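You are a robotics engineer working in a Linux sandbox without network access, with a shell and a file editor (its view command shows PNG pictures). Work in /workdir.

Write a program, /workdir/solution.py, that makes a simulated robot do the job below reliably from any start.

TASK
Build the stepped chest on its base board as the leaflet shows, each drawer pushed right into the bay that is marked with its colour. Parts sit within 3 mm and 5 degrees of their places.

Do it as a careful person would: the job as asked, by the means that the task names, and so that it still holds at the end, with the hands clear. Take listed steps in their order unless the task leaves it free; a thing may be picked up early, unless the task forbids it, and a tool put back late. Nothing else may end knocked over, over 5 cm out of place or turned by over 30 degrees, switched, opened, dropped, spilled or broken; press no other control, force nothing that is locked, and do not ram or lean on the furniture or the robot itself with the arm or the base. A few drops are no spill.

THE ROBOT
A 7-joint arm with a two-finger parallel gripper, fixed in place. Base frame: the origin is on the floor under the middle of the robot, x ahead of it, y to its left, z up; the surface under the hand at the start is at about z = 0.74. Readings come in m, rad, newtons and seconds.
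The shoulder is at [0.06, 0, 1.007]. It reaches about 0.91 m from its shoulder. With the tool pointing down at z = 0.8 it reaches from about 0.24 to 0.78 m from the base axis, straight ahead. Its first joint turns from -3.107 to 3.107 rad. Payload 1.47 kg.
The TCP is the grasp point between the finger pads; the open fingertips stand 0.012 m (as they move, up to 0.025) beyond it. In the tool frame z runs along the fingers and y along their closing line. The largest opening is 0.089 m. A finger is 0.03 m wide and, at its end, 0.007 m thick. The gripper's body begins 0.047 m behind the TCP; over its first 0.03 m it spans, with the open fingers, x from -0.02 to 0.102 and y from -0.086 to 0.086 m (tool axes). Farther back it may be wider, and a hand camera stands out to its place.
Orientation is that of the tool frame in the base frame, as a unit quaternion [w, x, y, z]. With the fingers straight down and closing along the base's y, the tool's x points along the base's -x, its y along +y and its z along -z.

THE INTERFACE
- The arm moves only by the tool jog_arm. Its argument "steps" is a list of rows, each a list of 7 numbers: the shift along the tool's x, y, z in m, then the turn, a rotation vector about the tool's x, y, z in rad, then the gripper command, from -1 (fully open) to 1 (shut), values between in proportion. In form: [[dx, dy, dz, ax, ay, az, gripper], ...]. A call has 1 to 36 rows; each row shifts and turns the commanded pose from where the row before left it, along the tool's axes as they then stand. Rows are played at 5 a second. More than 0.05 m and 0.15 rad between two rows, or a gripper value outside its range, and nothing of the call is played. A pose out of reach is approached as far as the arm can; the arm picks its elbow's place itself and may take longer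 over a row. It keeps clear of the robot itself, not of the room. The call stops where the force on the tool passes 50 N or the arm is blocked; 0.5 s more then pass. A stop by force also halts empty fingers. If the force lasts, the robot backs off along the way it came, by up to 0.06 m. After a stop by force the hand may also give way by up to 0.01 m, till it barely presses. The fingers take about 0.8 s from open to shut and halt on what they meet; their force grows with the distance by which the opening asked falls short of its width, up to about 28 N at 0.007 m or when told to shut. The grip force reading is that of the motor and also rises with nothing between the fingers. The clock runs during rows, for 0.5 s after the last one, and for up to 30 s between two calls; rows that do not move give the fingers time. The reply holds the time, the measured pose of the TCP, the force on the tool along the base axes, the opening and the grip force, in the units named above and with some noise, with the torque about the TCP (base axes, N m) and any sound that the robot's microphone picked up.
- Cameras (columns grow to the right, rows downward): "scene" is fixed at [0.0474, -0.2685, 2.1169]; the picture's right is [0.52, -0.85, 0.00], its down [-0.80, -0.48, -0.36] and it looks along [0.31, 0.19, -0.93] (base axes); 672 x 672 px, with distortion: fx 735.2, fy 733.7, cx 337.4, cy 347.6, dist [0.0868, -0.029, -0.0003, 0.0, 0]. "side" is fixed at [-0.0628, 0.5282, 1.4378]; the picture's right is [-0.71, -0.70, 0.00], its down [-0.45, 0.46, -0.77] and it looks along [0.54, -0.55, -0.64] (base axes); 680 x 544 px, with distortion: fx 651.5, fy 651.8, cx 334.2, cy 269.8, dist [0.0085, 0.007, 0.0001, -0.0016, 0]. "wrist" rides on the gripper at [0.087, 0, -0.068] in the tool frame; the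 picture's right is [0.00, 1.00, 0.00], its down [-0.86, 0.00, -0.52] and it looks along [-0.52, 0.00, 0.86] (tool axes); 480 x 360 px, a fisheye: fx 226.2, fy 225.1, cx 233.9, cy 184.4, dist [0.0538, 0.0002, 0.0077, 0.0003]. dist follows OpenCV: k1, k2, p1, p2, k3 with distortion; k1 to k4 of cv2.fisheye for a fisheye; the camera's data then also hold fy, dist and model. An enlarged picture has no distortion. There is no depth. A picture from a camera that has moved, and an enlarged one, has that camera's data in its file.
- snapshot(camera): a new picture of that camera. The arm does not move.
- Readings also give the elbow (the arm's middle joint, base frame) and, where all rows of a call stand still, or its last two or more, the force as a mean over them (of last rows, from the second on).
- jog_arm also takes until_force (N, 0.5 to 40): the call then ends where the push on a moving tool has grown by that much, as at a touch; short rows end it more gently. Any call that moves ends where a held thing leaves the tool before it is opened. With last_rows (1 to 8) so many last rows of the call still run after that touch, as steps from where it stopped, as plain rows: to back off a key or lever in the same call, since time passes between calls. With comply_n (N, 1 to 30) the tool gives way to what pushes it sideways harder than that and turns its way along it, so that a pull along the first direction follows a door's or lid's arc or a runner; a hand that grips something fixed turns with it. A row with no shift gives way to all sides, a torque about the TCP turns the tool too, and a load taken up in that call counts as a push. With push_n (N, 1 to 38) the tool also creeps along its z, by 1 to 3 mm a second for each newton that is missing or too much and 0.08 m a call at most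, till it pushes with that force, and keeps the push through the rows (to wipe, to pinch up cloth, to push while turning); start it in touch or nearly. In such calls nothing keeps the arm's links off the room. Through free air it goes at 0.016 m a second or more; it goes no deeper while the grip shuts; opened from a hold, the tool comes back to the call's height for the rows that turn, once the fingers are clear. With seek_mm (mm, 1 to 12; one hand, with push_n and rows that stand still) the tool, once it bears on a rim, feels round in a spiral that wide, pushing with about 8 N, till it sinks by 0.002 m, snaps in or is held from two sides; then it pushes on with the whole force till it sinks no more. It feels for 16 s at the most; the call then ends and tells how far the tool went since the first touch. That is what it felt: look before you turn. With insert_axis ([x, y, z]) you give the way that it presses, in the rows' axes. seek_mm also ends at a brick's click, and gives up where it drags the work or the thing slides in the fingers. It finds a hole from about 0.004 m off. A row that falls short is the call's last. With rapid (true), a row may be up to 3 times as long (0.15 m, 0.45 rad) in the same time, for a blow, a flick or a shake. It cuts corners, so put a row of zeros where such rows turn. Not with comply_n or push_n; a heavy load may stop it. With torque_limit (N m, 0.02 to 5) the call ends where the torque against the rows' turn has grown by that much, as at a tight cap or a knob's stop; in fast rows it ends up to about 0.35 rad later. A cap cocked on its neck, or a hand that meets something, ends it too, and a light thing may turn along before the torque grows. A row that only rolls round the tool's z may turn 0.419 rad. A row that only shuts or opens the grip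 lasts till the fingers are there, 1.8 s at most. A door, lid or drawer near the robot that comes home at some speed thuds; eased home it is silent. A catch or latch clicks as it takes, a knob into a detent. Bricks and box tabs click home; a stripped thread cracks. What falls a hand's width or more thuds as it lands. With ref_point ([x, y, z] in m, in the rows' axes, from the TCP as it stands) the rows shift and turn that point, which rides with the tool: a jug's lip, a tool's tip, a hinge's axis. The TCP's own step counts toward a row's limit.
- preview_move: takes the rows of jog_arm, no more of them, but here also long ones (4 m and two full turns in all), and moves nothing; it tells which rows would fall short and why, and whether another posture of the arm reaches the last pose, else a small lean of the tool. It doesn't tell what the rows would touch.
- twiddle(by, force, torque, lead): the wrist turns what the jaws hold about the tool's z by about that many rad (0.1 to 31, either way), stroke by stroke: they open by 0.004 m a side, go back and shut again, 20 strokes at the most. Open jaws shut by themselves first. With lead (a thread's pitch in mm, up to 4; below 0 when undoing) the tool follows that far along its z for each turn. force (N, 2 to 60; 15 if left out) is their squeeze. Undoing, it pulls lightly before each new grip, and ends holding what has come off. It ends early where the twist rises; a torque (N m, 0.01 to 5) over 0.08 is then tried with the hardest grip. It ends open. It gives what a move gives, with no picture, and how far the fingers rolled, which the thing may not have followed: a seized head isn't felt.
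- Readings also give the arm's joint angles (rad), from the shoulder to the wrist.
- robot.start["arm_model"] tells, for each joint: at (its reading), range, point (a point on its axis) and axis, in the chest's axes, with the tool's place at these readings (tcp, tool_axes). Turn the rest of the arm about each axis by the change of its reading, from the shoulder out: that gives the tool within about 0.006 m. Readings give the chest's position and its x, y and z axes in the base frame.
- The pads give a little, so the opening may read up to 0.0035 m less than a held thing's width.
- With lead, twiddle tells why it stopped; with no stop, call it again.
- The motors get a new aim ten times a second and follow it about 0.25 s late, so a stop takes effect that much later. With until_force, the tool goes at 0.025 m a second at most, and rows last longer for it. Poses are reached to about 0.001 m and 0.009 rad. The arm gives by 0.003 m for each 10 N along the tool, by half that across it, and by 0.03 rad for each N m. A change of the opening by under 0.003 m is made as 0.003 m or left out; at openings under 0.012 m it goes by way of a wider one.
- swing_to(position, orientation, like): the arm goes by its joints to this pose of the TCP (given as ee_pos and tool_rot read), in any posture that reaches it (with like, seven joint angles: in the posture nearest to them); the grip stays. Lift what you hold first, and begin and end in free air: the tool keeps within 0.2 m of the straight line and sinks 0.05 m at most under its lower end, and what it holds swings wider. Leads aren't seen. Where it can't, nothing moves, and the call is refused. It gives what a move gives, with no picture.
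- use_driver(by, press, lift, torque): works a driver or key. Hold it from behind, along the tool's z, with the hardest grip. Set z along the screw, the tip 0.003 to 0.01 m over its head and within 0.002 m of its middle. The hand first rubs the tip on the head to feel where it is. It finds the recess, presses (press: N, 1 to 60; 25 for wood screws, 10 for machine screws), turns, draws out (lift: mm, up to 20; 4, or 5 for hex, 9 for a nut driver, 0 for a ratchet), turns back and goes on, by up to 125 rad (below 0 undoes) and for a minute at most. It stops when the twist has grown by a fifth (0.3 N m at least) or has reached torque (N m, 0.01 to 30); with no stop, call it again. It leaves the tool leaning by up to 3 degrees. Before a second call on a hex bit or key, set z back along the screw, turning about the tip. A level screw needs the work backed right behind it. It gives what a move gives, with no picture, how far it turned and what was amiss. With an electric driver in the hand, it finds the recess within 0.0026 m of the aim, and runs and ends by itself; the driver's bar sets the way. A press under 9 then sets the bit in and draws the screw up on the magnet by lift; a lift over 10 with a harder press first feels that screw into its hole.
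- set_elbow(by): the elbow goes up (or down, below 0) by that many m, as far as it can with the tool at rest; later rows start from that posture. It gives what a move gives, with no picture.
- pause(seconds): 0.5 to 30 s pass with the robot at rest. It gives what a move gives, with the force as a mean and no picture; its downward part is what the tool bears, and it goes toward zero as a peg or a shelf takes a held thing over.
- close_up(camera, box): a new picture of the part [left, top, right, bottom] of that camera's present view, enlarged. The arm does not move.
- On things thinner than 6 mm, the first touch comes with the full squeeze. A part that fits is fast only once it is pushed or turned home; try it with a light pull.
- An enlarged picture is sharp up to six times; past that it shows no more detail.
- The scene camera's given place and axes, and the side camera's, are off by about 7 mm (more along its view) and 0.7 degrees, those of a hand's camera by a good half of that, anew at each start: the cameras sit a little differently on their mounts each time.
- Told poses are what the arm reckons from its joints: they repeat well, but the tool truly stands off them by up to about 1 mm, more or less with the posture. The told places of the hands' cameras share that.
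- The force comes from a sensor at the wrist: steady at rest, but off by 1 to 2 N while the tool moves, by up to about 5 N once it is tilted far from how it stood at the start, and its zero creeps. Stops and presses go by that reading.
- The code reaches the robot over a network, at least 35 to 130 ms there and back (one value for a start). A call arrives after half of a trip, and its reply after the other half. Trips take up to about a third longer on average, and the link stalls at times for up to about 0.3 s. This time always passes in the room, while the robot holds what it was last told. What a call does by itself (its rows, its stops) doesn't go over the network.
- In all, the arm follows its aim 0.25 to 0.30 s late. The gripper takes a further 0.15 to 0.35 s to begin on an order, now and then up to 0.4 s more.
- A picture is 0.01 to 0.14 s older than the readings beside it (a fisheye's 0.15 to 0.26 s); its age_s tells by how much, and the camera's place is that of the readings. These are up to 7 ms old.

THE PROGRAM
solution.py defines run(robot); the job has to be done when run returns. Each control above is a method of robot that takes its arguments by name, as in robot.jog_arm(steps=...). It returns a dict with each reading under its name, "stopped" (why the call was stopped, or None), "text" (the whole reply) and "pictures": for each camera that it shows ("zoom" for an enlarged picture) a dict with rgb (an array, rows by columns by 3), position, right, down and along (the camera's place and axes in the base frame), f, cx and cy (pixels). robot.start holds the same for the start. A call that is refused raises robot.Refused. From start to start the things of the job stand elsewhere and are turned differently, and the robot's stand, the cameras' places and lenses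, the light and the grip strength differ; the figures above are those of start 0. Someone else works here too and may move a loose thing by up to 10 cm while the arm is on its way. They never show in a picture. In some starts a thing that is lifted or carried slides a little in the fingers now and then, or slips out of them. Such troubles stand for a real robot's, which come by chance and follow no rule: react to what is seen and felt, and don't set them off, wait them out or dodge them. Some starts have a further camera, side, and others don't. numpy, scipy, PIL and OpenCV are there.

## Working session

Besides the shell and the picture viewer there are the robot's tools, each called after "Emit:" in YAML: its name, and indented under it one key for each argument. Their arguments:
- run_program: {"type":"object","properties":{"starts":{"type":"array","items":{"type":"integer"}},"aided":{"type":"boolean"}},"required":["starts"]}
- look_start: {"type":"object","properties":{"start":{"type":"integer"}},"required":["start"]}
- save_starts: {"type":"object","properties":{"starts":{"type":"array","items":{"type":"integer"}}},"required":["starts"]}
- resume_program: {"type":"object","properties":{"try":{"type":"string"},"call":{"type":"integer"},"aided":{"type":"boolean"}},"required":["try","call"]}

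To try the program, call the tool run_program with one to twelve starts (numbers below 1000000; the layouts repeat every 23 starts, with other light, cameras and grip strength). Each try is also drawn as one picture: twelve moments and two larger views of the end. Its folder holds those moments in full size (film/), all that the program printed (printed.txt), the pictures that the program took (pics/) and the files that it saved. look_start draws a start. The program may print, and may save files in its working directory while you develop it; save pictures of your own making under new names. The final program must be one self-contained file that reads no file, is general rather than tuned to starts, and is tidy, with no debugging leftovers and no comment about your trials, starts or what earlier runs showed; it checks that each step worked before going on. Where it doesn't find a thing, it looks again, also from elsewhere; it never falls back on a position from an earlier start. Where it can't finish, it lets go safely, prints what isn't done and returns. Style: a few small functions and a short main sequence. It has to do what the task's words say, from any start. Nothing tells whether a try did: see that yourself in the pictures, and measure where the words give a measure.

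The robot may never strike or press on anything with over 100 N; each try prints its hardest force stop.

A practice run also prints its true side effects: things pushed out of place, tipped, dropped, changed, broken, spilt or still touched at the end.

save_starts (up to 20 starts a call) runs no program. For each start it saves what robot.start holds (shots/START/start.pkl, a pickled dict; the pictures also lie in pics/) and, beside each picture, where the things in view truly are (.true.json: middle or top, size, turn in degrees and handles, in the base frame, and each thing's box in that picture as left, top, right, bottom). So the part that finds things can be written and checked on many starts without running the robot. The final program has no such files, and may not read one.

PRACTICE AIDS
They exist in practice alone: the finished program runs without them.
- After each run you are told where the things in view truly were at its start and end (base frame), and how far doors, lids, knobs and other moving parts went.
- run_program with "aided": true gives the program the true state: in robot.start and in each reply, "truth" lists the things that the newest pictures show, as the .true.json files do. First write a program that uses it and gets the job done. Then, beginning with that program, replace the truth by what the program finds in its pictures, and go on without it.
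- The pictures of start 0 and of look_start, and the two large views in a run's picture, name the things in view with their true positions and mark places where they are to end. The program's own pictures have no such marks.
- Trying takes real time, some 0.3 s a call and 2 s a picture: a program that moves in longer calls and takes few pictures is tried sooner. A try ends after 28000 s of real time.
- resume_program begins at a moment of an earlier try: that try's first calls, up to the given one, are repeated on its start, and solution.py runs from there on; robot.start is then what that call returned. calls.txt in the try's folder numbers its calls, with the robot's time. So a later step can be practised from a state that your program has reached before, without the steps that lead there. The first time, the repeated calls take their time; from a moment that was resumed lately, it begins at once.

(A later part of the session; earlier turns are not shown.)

Emit:
run_program:
  starts: [91,68,63,61,58,60,67,69]

```text
start 91: the program ran to its end; ended at 1421 s after 761 calls; force stops 0; side effects: none; picture: runs/085_start91/film.png
truly, at the start (base frame, m): tall end upright middle [0.725, 0.121, 0.819], turned -61.0 degrees; tall inner upright middle [0.774, 0.032, 0.819], turned -61.0 degrees; medium upright middle [0.702, 0.163, 0.797], turned -61.0 degrees; short upright middle [0.749, 0.077, 0.775], turned -61.0 degrees; tall back panel middle [0.657, -0.42, 0.807], turned -96.0 degrees; medium back panel middle [0.664, -0.35, 0.787], turned -96.0 degrees; short back panel middle [0.65, -0.489, 0.775], turned -96.0 degrees; wide top board middle [0.392, 0.29, 0.764], turned -88.0 degrees; narrow top board middle [0.395, 0.186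, 0.764], turned -88.0 degrees; narrow top board middle [0.398, 0.093, 0.764], turned -88.0 degrees; crest strip middle [0.643, -0.559, 0.77], turned -96.0 degrees; blue chest drawer middle [0.548, -0.436, 0.758], turned 98.0 degrees; shelf board middle [0.504, 0.28, 0.763], turned -90.0 degrees; blue chest drawer middle [0.437, -0.307, 0.758], turned -109.0 degrees; shelf board middle [0.504, 0.195, 0.763], turned -90.0 degrees; blue chest drawer middle [0.393, -0.498, 0.758], turned -86.0 degrees
truly, at the end (base frame, m): tall end upright middle [0.566, -0.044, 0.819], turned -90.0 degrees; tall inner upright middle [0.566, -0.104, 0.819], turned -90.0 degrees; medium upright middle [0.565, -0.16, 0.797], turned -90.0 degrees; short upright middle [0.565, -0.215, 0.775], turned -90.0 degrees; tall back panel middle [0.603, -0.073, 0.821], turned 90.0 degrees; medium back panel middle [0.603, -0.13, 0.799], turned -90.0 degrees; short back panel middle [0.603, -0.187, 0.777], turned 90.0 degrees; wide top board middle [0.566, -0.073, 0.888], turned -90.0 degrees; narrow top board middle [0.565, -0.192, 0.8], turned -90.0 degrees; narrow top board middle [0.565, -0.136, 0.844], turned -90.0 degrees; crest strip middle [0.594, -0.073, 0.9], turned -90.0 degrees; blue chest drawer middle [0.555, -0.073, 0.864], turned -90.0 degrees; shelf board middle [0.561, -0.13, 0.799], turned -90.0 degrees; blue chest drawer middle [0.555, -0.073, 0.776], turned -90.0 degrees; shelf board middle [0.561, -0.073, 0.843], turned -90.0 degrees; blue chest drawer middle [0.555, -0.073, 0.82], turned -90.0 degrees
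built 20 |  [] cpu 129

start 68: the program ran to its end; ended at 1813 s after 1071 calls; force stops 0; side effects: none; picture: runs/085_start68/film.png
truly, at the start (base frame, m): tall end upright middle [0.725, 0.121, 0.819], turned -61.0 degrees; tall inner upright middle [0.774, 0.032, 0.819], turned -61.0 degrees; medium upright middle [0.702, 0.163, 0.797], turned -61.0 degrees; short upright middle [0.749, 0.077, 0.775], turned -61.0 degrees; tall back panel middle [0.657, -0.42, 0.807], turned -96.0 degrees; medium back panel middle [0.664, -0.35, 0.787], turned -96.0 degrees; short back panel middle [0.65, -0.489, 0.775], turned -96.0 degrees; wide top board middle [0.392, 0.29, 0.764], turned -88.0 degrees; narrow top board middle [0.395, 0.186, 0.764], turned -88.0 degrees; narrow top board middle [0.398, 0.093, 0.764], turned -88.0 degrees; crest strip middle [0.643, -0.559, 0.77], turned -96.0 degrees; blue chest drawer middle [0.548, -0.436, 0.758], turned 98.0 degrees; shelf board middle [0.504, 0.28, 0.763], turned -90.0 degrees; blue chest drawer middle [0.437, -0.307, 0.758], turned -109.0 degrees; shelf board middle [0.504, 0.195, 0.763], turned -90.0 degrees; blue chest drawer middle [0.393, -0.498, 0.758], turned -86.0 degrees
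truly, at the end (base frame, m): tall end upright middle [0.566, -0.045, 0.819], turned -90.0 degrees; tall inner upright middle [0.566, -0.103, 0.819], turned -90.0 degrees; medium upright middle [0.566, -0.161, 0.797], turned -90.0 degrees; short upright middle [0.566, -0.216, 0.775], turned -90.0 degrees; tall back panel middle [0.603, -0.073, 0.821], turned 90.0 degrees; medium back panel middle [0.603, -0.13, 0.799], turned -90.0 degrees; short back panel middle [0.603, -0.188, 0.777], turned 90.0 degrees; wide top board middle [0.566, -0.073, 0.888], turned -90.0 degrees; narrow top board middle [0.566, -0.193, 0.8], turned -90.0 degrees; narrow top board middle [0.566, -0.136, 0.844], turned -90.0 degrees; crest strip middle [0.594, -0.072, 0.9], turned -90.0 degrees; blue chest drawer middle [0.555, -0.073, 0.864], turned -90.0 degrees; shelf board middle [0.561, -0.13, 0.799], turned -90.0 degrees; blue chest drawer middle [0.555, -0.073, 0.82], turned -90.0 degrees; shelf board middle [0.562, -0.073, 0.799], turned 90.0 degrees; blue chest drawer middle [0.555, -0.073, 0.776], turned -90.0 degrees
built 20 | shelf board: it did not go in @595  [] cpu 266

start 63: the program ran to its end; ended at 2222 s after 1395 calls; force stops 0; side effects: none; picture: runs/085_start63/film.png
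truly, at the start (base frame, m): tall end upright middle [0.664, 0.311, 0.819], turned -68.0 degrees; tall inner upright middle [0.702, 0.216, 0.819], turned -68.0 degrees; medium upright middle [0.646, 0.356, 0.797], turned -68.0 degrees; short upright middle [0.683, 0.265, 0.775], turned -68.0 degrees; tall back panel middle [0.619, -0.276, 0.807], turned -92.0 degrees; medium back panel middle [0.621, -0.206, 0.787], turned -92.0 degrees; short back panel middle [0.616, -0.346, 0.775], turned -92.0 degrees; wide top board middle [0.337, 0.342, 0.764], turned -84.0 degrees; narrow top board middle [0.348, 0.239, 0.764], turned -84.0 degrees; narrow top board middle [0.358, 0.147, 0.764], turned -84.0 degrees; crest strip middle [0.614, -0.416, 0.77], turned -92.0 degrees; blue chest drawer middle [0.505, -0.277, 0.758], turned -89.0 degrees; shelf board middle [0.482, 0.403, 0.763], turned -95.0 degrees; blue chest drawer middle [0.35, -0.119, 0.758], turned 121.0 degrees; shelf board middle [0.474, 0.318, 0.763], turned -95.0 degrees; blue chest drawer middle [0.372, -0.416, 0.758], turned -86.0 degrees
truly, at the end (base frame, m): tall end upright middle [0.516, 0.106, 0.819], turned -90.0 degrees; tall inner upright middle [0.516, 0.046, 0.819], turned -90.0 degrees; medium upright middle [0.516, -0.011, 0.797], turned -90.0 degrees; short upright middle [0.516, -0.065, 0.775], turned -90.0 degrees; tall back panel middle [0.553, 0.077, 0.821], turned -90.0 degrees; medium back panel middle [0.553, 0.02, 0.799], turned -90.0 degrees; short back panel middle [0.553, -0.037, 0.777], turned -90.0 degrees; wide top board middle [0.516, 0.077, 0.888], turned -90.0 degrees; narrow top board middle [0.516, 0.014, 0.844], turned -91.0 degrees; narrow top board middle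 [0.516, -0.042, 0.8], turned -90.0 degrees; crest strip middle [0.544, 0.077, 0.9], turned -90.0 degrees; blue chest drawer middle [0.505, 0.077, 0.82], turned -90.0 degrees; shelf board middle [0.511, 0.02, 0.799], turned -90.0 degrees; blue chest drawer middle [0.505, 0.076, 0.864], turned -90.0 degrees; shelf board middle [0.512, 0.077, 0.799], turned -90.0 degrees; blue chest drawer middle [0.505, 0.077, 0.776], turned -90.0 degrees
/workdir/handling.py:485: RuntimeWarning: invalid value encountered in arccos
  print(f"\n  restage w{handle.width:.0f} lean {np.arccos(-(thing.pose @ handle.pose)[2, 2] * .9999):.2f} {np.arccos(-(T @ handle.pose)[2, 2] * .9999):.2f} to", apply(inv(bench.chest) @ T, thing.shape.middle).round(3) * 1e3, T[2, :3].round(), f"@{bench.arm.robot.n}", end=" ")  # DEBUG
built 20 | shelf board: it did not go in @630  | shelf board: it did not go in @1023 [] cpu 246

start 61: the program ran to its end; ended at 1715 s after 931 calls; force stops 0; side effects: none; picture: runs/085_start61/film.png
truly, at the start (base frame, m): tall end upright middle [0.6, 0.242, 0.819], turned -74.0 degrees; tall inner upright middle [0.629, 0.144, 0.819], turned -74.0 degrees; medium upright middle [0.587, 0.288, 0.797], turned -74.0 degrees; short upright middle [0.614, 0.194, 0.775], turned -74.0 degrees; tall back panel middle [0.575, -0.384, 0.807], turned -90.0 degrees; medium back panel middle [0.575, -0.314, 0.787], turned -90.0 degrees; short back panel middle [0.575, -0.454, 0.775], turned -90.0 degrees; wide top board middle [0.301, 0.212, 0.764], turned -90.0 degrees; narrow top board middle [0.302, 0.109, 0.764], turned -90.0 degrees; narrow top board middle [0.302, 0.016, 0.764], turned -90.0 degrees; crest strip middle [0.575, -0.524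, 0.77], turned -90.0 degrees; blue chest drawer middle [0.451, -0.371, 0.758], turned -92.0 degrees; shelf board middle [0.458, 0.301, 0.763], turned -93.0 degrees; blue chest drawer middle [0.32, -0.283, 0.758], turned -99.0 degrees; shelf board middle [0.453, 0.216, 0.763], turned -93.0 degrees; blue chest drawer middle [0.35, -0.446, 0.758], turned -83.0 degrees
truly, at the end (base frame, m): tall end upright middle [0.465, 0.006, 0.819], turned -90.0 degrees; tall inner upright middle [0.465, -0.053, 0.819], turned -90.0 degrees; medium upright middle [0.465, -0.11, 0.797], turned -90.0 degrees; short upright middle [0.465, -0.165, 0.775], turned -90.0 degrees; tall back panel middle [0.502, -0.022, 0.821], turned -90.0 degrees; medium back panel middle [0.502, -0.079, 0.799], turned -90.0 degrees; short back panel middle [0.502, -0.136, 0.777], turned -90.0 degrees; wide top board middle [0.465, -0.022, 0.888], turned -90.0 degrees; narrow top board middle [0.465, -0.085, 0.844], turned -90.0 degrees; narrow top board middle [0.464, -0.142, 0.8], turned -90.0 degrees; crest strip middle [0.493, -0.022, 0.9], turned -90.0 degrees; blue chest drawer middle [0.454, -0.022, 0.776], turned -90.0 degrees; shelf board middle [0.461, -0.08, 0.799], turned -90.0 degrees; blue chest drawer middle [0.454, -0.022, 0.82], turned -90.0 degrees; shelf board middle [0.46, -0.023, 0.799], turned -90.0 degrees; blue chest drawer middle [0.454, -0.022, 0.864], turned -89.0 degrees
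built 20 | short upright: it slipped out of the fingers @150  | short back panel: it slipped out of the fingers @370  | right bay drawer: it slipped out of the fingers @798  [] cpu 179

start 58: the program ran to its end; ended at 1403 s after 755 calls; force stops 0; side effects: none; picture: runs/085_start58/film.png
truly, at the start (base frame, m): tall end upright middle [0.64, 0.15, 0.819], turned -109.0 degrees; tall inner upright middle [0.606, 0.054, 0.819], turned -109.0 degrees; medium upright middle [0.656, 0.195, 0.797], turned -109.0 degrees; short upright middle [0.623, 0.103, 0.775], turned -109.0 degrees; tall back panel middle [0.611, -0.407, 0.807], turned -91.0 degrees; medium back panel middle [0.613, -0.337, 0.787], turned -91.0 degrees; short back panel middle [0.609, -0.477, 0.775], turned -91.0 degrees; wide top board middle [0.336, 0.274, 0.764], turned -93.0 degrees; narrow top board middle [0.331, 0.171, 0.764], turned -93.0 degrees; narrow top board middle [0.326, 0.078, 0.764], turned -93.0 degrees; crest strip middle [0.608, -0.547, 0.77], turned -91.0 degrees; blue chest drawer middle [0.514, -0.416, 0.758], turned -70.0 degrees; shelf board middle [0.456, 0.226, 0.763], turned -88.0 degrees; blue chest drawer middle [0.366, -0.3, 0.758], turned 90.0 degrees; shelf board middle [0.459, 0.141, 0.763], turned -88.0 degrees; blue chest drawer middle [0.375, -0.514, 0.758], turned -118.0 degrees
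truly, at the end (base frame, m): tall end upright middle [0.516, -0.044, 0.819], turned -90.0 degrees; tall inner upright middle [0.516, -0.103, 0.819], turned -90.0 degrees; medium upright middle [0.516, -0.161, 0.797], turned -90.0 degrees; short upright middle [0.516, -0.216, 0.775], turned -90.0 degrees; tall back panel middle [0.553, -0.073, 0.821], turned -90.0 degrees; medium back panel middle [0.553, -0.13, 0.799], turned -90.0 degrees; short back panel middle [0.553, -0.187, 0.777], turned 90.0 degrees; wide top board middle [0.516, -0.073, 0.888], turned -90.0 degrees; narrow top board middle [0.516, -0.136, 0.844], turned -91.0 degrees; narrow top board middle [0.516, -0.192, 0.8], turned -90.0 degrees; crest strip middle [0.544, -0.072, 0.9], turned -90.0 degrees; blue chest drawer middle [0.505, -0.073, 0.776], turned -90.0 degrees; shelf board middle [0.511, -0.073, 0.799], turned -90.0 degrees; blue chest drawer middle [0.505, -0.073, 0.864], turned -90.0 degrees; shelf board middle [0.512, -0.073, 0.843], turned -90.0 degrees; blue chest drawer middle [0.505, -0.073, 0.82], turned -90.0 degrees
built 20 | left bay drawer: it is not where it was @487  [] cpu 126

start 60: the program ran to its end; ended at 1400 s after 745 calls; force stops 0; side effects: none; picture: runs/085_start60/film.png
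truly, at the start (base frame, m): tall end upright middle [0.75, 0.221, 0.819], turned -119.0 degrees; tall inner upright middle [0.701, 0.131, 0.819], turned -119.0 degrees; medium upright middle [0.773, 0.263, 0.797], turned -119.0 degrees; short upright middle [0.726, 0.177, 0.775], turned -119.0 degrees; tall back panel middle [0.619, -0.278, 0.807], turned -87.0 degrees; medium back panel middle [0.615, -0.208, 0.787], turned -87.0 degrees; short back panel middle [0.624, -0.348, 0.775], turned -87.0 degrees; wide top board middle [0.354, 0.432, 0.764], turned -96.0 degrees; narrow top board middle [0.343, 0.329, 0.764], turned -96.0 degrees; narrow top board middle [0.333, 0.237, 0.764], turned -96.0 degrees; crest strip middle [0.628, -0.417, 0.77], turned -87.0 degrees; blue chest drawer middle [0.489, -0.291, 0.758], turned -98.0 degrees; shelf board middle [0.525, 0.398, 0.763], turned -75.0 degrees; blue chest drawer middle [0.381, -0.185, 0.758], turned -75.0 degrees; shelf board middle [0.548, 0.316, 0.763], turned -75.0 degrees; blue chest drawer middle [0.381, -0.411, 0.758], turned -61.0 degrees
truly, at the end (base frame, m): tall end upright middle [0.516, 0.105, 0.819], turned -90.0 degrees; tall inner upright middle [0.516, 0.046, 0.819], turned -90.0 degrees; medium upright middle [0.516, -0.011, 0.797], turned -90.0 degrees; short upright middle [0.516, -0.066, 0.775], turned -90.0 degrees; tall back panel middle [0.553, 0.077, 0.821], turned -90.0 degrees; medium back panel middle [0.553, 0.02, 0.799], turned -90.0 degrees; short back panel middle [0.553, -0.037, 0.777], turned -90.0 degrees; wide top board middle [0.516, 0.077, 0.888], turned -90.0 degrees; narrow top board middle [0.516, 0.014, 0.844], turned -91.0 degrees; narrow top board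 middle [0.516, -0.043, 0.8], turned -90.0 degrees; crest strip middle [0.545, 0.077, 0.9], turned -91.0 degrees; blue chest drawer middle [0.505, 0.077, 0.82], turned -90.0 degrees; shelf board middle [0.511, 0.077, 0.843], turned -90.0 degrees; blue chest drawer middle [0.505, 0.077, 0.864], turned -90.0 degrees; shelf board middle [0.512, 0.076, 0.799], turned -90.0 degrees; blue chest drawer middle [0.505, 0.076, 0.776], turned -90.0 degrees
built 20 | middle bay drawer: it is not where it was @553  [] cpu 157

start 67: the program ran to its end; ended at 1323 s after 740 calls; force stops 0; side effects: none; picture: runs/085_start67/film.png
truly, at the start (base frame, m): tall end upright middle [0.695, 0.211, 0.819], turned -80.0 degrees; tall inner upright middle [0.712, 0.111, 0.819], turned -80.0 degrees; medium upright middle [0.687, 0.258, 0.797], turned -80.0 degrees; short upright middle [0.703, 0.162, 0.775], turned -80.0 degrees; tall back panel middle [0.685, -0.293, 0.807], turned -92.0 degrees; medium back panel middle [0.687, -0.223, 0.787], turned -92.0 degrees; short back panel middle [0.683, -0.363, 0.775], turned -92.0 degrees; wide top board middle [0.407, 0.299, 0.764], turned -100.0 degrees; narrow top board middle [0.39, 0.197, 0.764], turned -100.0 degrees; narrow top board middle [0.374, 0.105, 0.764], turned -100.0 degrees; crest strip middle [0.681, -0.433, 0.77], turned -92.0 degrees; blue chest drawer middle [0.576, -0.354, 0.758], turned -92.0 degrees; shelf board middle [0.548, 0.343, 0.763], turned -86.0 degrees; blue chest drawer middle [0.401, -0.194, 0.758], turned -59.0 degrees; shelf board middle [0.554, 0.258, 0.763], turned -86.0 degrees; blue chest drawer middle [0.434, -0.504, 0.758], turned -62.0 degrees
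truly, at the end (base frame, m): tall end upright middle [0.566, 0.006, 0.819], turned -90.0 degrees; tall inner upright middle [0.566, -0.053, 0.819], turned -90.0 degrees; medium upright middle [0.566, -0.11, 0.797], turned -90.0 degrees; short upright middle [0.566, -0.165, 0.775], turned -90.0 degrees; tall back panel middle [0.603, -0.022, 0.821], turned -90.0 degrees; medium back panel middle [0.603, -0.08, 0.799], turned -90.0 degrees; wide top board middle [0.566, -0.023, 0.888], turned -90.0 degrees; narrow top board middle [0.567, -0.085, 0.844], turned -90.0 degrees; narrow top board middle [0.565, -0.142, 0.8], turned -90.0 degrees; crest strip middle [0.595, -0.023, 0.9], turned -90.0 degrees; blue chest drawer middle [0.555, -0.022, 0.864], turned -90.0 degrees; shelf board middle [0.561, -0.08, 0.799], turned -90.0 degrees; blue chest drawer middle [0.555, -0.023, 0.82], turned -90.0 degrees; shelf board middle [0.562, -0.022, 0.843], turned -90.0 degrees; blue chest drawer middle [0.555, -0.022, 0.776], turned -90.0 degrees; green chest drawer middle [0.555, -0.079, 0.82], turned -90.0 degrees
built 20 | right bay drawer: it is not where it was @593  [] cpu 136

start 69: the program ran to its end; ended at 1474 s after 842 calls; force stops 0; side effects: none; picture: runs/085_start69/film.png
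truly, at the start (base frame, m): tall end upright middle [0.686, 0.182, 0.819], turned -61.0 degrees; tall inner upright middle [0.736, 0.093, 0.819], turned -61.0 degrees; medium upright middle [0.662, 0.224, 0.797], turned -61.0 degrees; short upright middle [0.711, 0.138, 0.775], turned -61.0 degrees; tall back panel middle [0.648, -0.281, 0.807], turned -90.0 degrees; medium back panel middle [0.648, -0.212, 0.787], turned -90.0 degrees; short back panel middle [0.647, -0.351, 0.775], turned -90.0 degrees; wide top board middle [0.335, 0.253, 0.764], turned -88.0 degrees; narrow top board middle [0.338, 0.15, 0.764], turned -88.0 degrees; narrow top board middle [0.341, 0.057, 0.764], turned -88.0 degrees; crest strip middle [0.647, -0.421, 0.77], turned -90.0 degrees; blue chest drawer middle [0.496, -0.339, 0.758], turned 99.0 degrees; shelf board middle [0.458, 0.334, 0.763], turned -68.0 degrees; blue chest drawer middle [0.347, -0.231, 0.758], turned -82.0 degrees; shelf board middle [0.49, 0.255, 0.763], turned -68.0 degrees; blue chest drawer middle [0.348, -0.447, 0.758], turned -79.0 degrees
truly, at the end (base frame, m): tall end upright middle [0.516, 0.056, 0.819], turned -90.0 degrees; tall inner upright middle [0.516, -0.003, 0.819], turned -90.0 degrees; medium upright middle [0.516, -0.06, 0.797], turned -90.0 degrees; short upright middle [0.516, -0.115, 0.775], turned -90.0 degrees; tall back panel middle [0.553, 0.028, 0.821], turned -90.0 degrees; medium back panel middle [0.553, -0.029, 0.799], turned -90.0 degrees; short back panel middle [0.553, -0.087, 0.777], turned -90.0 degrees; wide top board middle [0.516, 0.027, 0.888], turned -90.0 degrees; narrow top board middle [0.516, -0.092, 0.8], turned -90.0 degrees; narrow top board middle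 [0.516, -0.035, 0.844], turned -91.0 degrees; crest strip middle [0.544, 0.027, 0.9], turned -90.0 degrees; blue chest drawer middle [0.505, 0.027, 0.776], turned -90.0 degrees; shelf board middle [0.512, 0.028, 0.843], turned -90.0 degrees; blue chest drawer middle [0.505, 0.028, 0.864], turned -90.0 degrees; shelf board middle [0.511, 0.028, 0.799], turned -90.0 degrees; blue chest drawer middle [0.505, 0.028, 0.82], turned -90.0 degrees
built 20 | medium back panel: not seen in place @264  [] cpu 99
```

```bash
cd /workdir && cp fallback_075.py solution.py
```

```text
(no output)
```

```bash
cd /workdir; ls; wc -l core.py vision.py hunt.py bench.py handling.py skills.py; ls runs | tail -20
```

```text
__pycache__
bench.py
build.py
core.py
dev.py
dev_drop.py
dev_main.py
devrun.py
e1.py
ed.py
fake.py
fallback_038.py
fallback_040.py
fallback_043.py
fallback_046.py
fallback_047.py
fallback_052.py
fallback_055.py
fallback_064.py
fallback_065.py
fallback_070.py
fallback_075.py
final.py
fixedcam.py
fronts.py
g_base.py
g_rest.py
g_up.py
handling.py
hunt.py
lg.py
lg2.py
lint.py
m0.png
m1.png
meas.py
mk.sh
mont.py
off.py
old
old2
old3
old4
old5
old6
p_base.pkl
p_up.pkl
pfit.py
pics
plot.py
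probe1.py
probe2.py
runs
seq.py
shots
show.py
skills.py
solution.py
start0
t10.py
t11.py
t12.py
t13.py
t14.py
t15.py
t16.py
t17.py
t18.py
t19.py
t2.py
t20.py
t21.py
t22.py
t23.py
t24.py
t25.py
t26.py
t27.py
t28.py
t29.py
t3.py
t30.py
t31.py
t32.py
t33.py
t4.py
t40.py
t41.py
t42.py
t43.py
t44.py
t5.py
t50.py
t51.py
t52.py
t53.py
t54.py
t55.py
t56.py
t57.py
t58.py
t59.py
t6.py
t60.py
t61.py
t62.py
t63.py
t64.py
t65.py
t66.py
t67.py
t68.py
t69.py
t7.py
t70.py
t71.py
t72.py
t73.py
t74.py
t75.py
t76.py
t77.py
t78.py
t79.py
t8.py
t80.py
t81.py
t82.py
t83.py
t84.py
t85.py
t86.py
t87.py
t88.py
t89.py
t9.py
t90.py
t91.py
t92.py
t93.py
t94.py
t_surv.py
vision.py
   407 core.py
   392 vision.py
   183 hunt.py
   259 bench.py
   535 handling.py
   277 skills.py
  2053 total
073_start68
074_start68
075_start86
075_start91
077_start91
078_start91
079_start91
080_start91
081_start91
082_start91
083_start91
084_start91
085_start58
085_start60
085_start61
085_start63
085_start67
085_start68
085_start69
085_start91
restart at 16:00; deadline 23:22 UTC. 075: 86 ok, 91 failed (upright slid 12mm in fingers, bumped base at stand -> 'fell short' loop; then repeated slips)
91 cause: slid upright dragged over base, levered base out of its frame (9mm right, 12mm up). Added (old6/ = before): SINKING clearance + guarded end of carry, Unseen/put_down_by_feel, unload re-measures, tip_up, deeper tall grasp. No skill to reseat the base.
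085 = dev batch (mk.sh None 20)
```

```bash
cd /workdir; cat runs/085_start63/dbg.txt | head -150
```

```text
wide t 0.80 1.00 narrow 0.85 0.70 close 0.78 narrow 0.78 0.70 close 0.66 shelf  0.92 1.00 shelf  0.90 0.88 shelf  0.89 0.71 close 0.69 shelf  0.68 0.56 close 0.40 shelf  0.58 0.32 close 0.19 shelf  0.55 0.68 close 0.51   rack 0.91 0.89 0.84 0.92  rack 0.77 0.93 0.59 0.48  lacks ['narrow top board', 'shelf board'] spots 23
narrow 0.79 0.74 close 0.66 shelf  0.90 0.71 close 0.79   lacks ['narrow top board'] spots 23
narrow 0.83 0.78   lacks [] spots 23
cp0@207
tall end  0.76 c16h20 held 0.79 SLID 0.87 g1.9 [ 0.2  0.3  1.   8.8 -5.   2.8] held 0.87 ok 0.92 1.7  cp1@234 v33
tall inne 0.77 c17h20 held 0.82 held 0.92 ok 0.87 1.9  cp2@255 v38
medium up 0.75 c26h60 held 0.76 SLID 0.80 g3.0 [-0.8  1.   2.  16.6  4.4  4. ] room -2.3 held 0.86 ok 0.81 0.6  cp3@278 v43
short upr 0.76 c26h20 held 0.75 SLID 0.87 g3.5 [-0.7  0.2  1.8 19.2  7.6  2.3] room -1.7 held 0.94 ok 0.91 1.9  cp4@304 v48
tall back 0.54 c23h80 held 0.87 held 0.89 ok 0.90 1.6 ok 1.00 0.5  cp5@335 v54
medium ba 0.87 c20h20 held 0.90 held 0.86 ok 0.92 0.9 ok 0.99 1.8  cp6@365 v60
short bac 0.76 c22h0 held 0.86 held 0.91 ok 0.89 0.3 ok 0.93 1.3  cp7@397 v66
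narrow to 1.00 c24h20 held 1.00 held 0.98 high 1.3 ok 1.00 1.9  cp8@432 v71
narrow to 1.00 c29h20 held 0.91 held 1.00 high 1.2 ok 1.00 1.7  cp9@469 v76
wide top  1.00 c24h20 held 1.00 held 0.99 ok 1.00 1.9  cp10@496 v81
shelf boa 1.00 c20h20 held 0.93 held 0.99 left 59.5 [-1. -1.  1.] held 0.96 held 0.98 left 59.9 [-1. -1.  1.] held 0.98 held 1.00 left 60.1 [-1. -0.  1.] held 0.97 held 0.98 left 59.9 [-1. -1.  1.] held 0.74 held 0.80 left 59.7 [-1. -1.  1.] held 0.71 held 0.75 left 60.1 [-1. -1.  1.] held 0.73 held 0.71 left 56.8 [-1. -0.  1.] held 0.75 held 0.76 left 60.0 [-1. -1.  1.] held 0.73 held 0.73 left 60.4 [-1. -1.  1.] held 0.70 SLID 0.98 g1.7 [  0.4   0.9   1.1  42.6  -3.5 -10.7] held 0.95 left 55.9 [-1. -1.  0.] held 0.97 held 0.96 left 59.6 [-1. -1.  1.] held 0.78 held 0.94 left 59.6 [-1. -1.  1.] Trouble with the shelf board: it did not go in.

!! shelf board: it did not go in @630 w52.8 [ -56. -142.   55.] held 0.80 c15h100 held 0.92 held 0.97 exam 0.61 0.74 0.74 0.61 0.46 0.76 [-178.   70.  -15.] [0.0, -0.09, 1.0] flat 0.61 shelf boa 1.00 c16h20 held 0.97 held 0.98 left 59.7 [-1. -1.  1.] held 0.98 held 0.98 left 59.9 [-1. -1.  1.] held 0.96 held 0.98 left 59.7 [-1. -1.  1.] held 0.97 held 0.98 left 59.6 [-1. -1.  1.] held 0.96 held 0.96 left 59.7 [-1. -1.  1.] held 0.98 held 0.98 left 59.6 [-1. -1.  1.] held 0.77 held 0.98 left 59.7 [-1. -1.  1.] held 0.98 held 0.98 left 59.8 [-1. -1.  1.] held 0.78 held 0.85 left 59.9 [-1. -1.  2.] held 0.74 held 0.84 push 0.5 ok 0.69 0.0  cp11@786 v158
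shelf boa 0.95 c16h0 held 0.85 held 0.99 left 22.8 [-1. -1.  2.] held 0.95 held 1.00 push 0.8 ok 0.96 0.1  cp12@830 v166

  restage w53 lean nan 0.01 to [-385.  -34.    5.] [-0.  0.  1.] @830 shelf boa 1.00 c14h20 held 1.00 held 1.00 exam 0.76 0.71 0.70 0.76 0.76 0.75 [-386.  -33.    6.] [0.01, 0.01, 1.0] shelf boa 0.83 c24h0 held 0.97 held 0.98 left 59.0 [-1. -2.  2.] held 0.97 held 0.96 left 59.3 [-1. -1.  1.] held 0.97 held 0.97 left 59.4 [-1. -1.  1.] held 0.95 held 0.96 left 59.5 [-2. -1.  2.] held 0.96 held 0.95 left 59.6 [-1. -2.  2.] held 0.95 held 0.97 left 59.5 [-1. -1.  2.] held 0.98 held 0.97 left 59.4 [-1. -1.  1.] held 0.97 held 0.97 left 59.8 [-1. -1.  1.] held 0.98 held 0.97 left 59.9 [-1. -2.  1.] held 0.98 held 0.97 left 59.6 [-1. -2.  1.] held 0.97 held 0.98 left 59.6 [-1. -2.  2.] held 0.96 held 0.97 left 59.7 [-1. -1.  1.] Trouble with the shelf board: it did not go in.

!! shelf board: it did not go in @1023 w52.8 [   0. -142.   55.] held 0.96 c23h0 held 0.98 held 0.98 left 4.9 [-1. -2.  2.] exam 0.69 0.73 0.73 0.69 0.69 0.73 [-383.  -32.    5.] [0.04, -0.02, -1.0] shelf boa 0.65 c24h0 held 0.75 SLID 0.97 g2.4 [ -0.6  -0.3   0.1 -16.   38.3   3.3] held 0.98 push 0.2 ok 0.88 0.4  cp13@1080 v224
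left bay  0.84 c27h40t2 held 0.91 held 0.97 push 0.0 [ 3. 15. 35.] cp14@1114 v228
left bay  0.80 c44h100longt2 held 0.74 held 0.90 left 55.3 [-1. -1.  1.] held 0.92 held 0.87 push 0.7 [ 1. 16. 38.] cp15@1163 v235

  restage w47 lean 0.01 0.01 to [180. -90.   0.] [-0.  0.  1.] @1163 left bay  0.99 c20h0 held 0.61 SLID 0.95 g4.5 [ 0.3 -0.3  0.1 -1.8 16.9 25.6] held 0.93 exam 0.81 0.30 0.66 0.44 0.82 0.82 [182. -91.   0.] [0.0, 0.01, 1.0] flat 0.81 left bay  0.92 c44h100long held 0.95 held 0.94 push -0.5 [ 2. 17. 39.] cp16@1239 v247
middle ba 0.93 c24h40 held 0.91 held 0.91 push 1.5 push -0.1 [23.  5. 30.] cp17@1270 v251
middle ba 0.78 c18h0 held 0.83 held 0.82 push -0.2 [ 0. -1.  1.] [24.  7. 33.] cp18@1307 v255
right bay 1.00 c15h20 held 0.90 held 0.98 push -0.2 [53. 46. 15.] cp19@1336 v259
crest str 0.90 c34h20 held 0.98 held 0.85 ok 0.84 0.6 ok 0.77 1.3  cp20@1362 v265
push -0.3 push 0.3 push -0.2 out -2.7 0.68 out 1.9 0.56 out 3.4 0.51 out -0.9 0.66 out 2.3 0.87 out 2.1 0.91 
cpu 246
```

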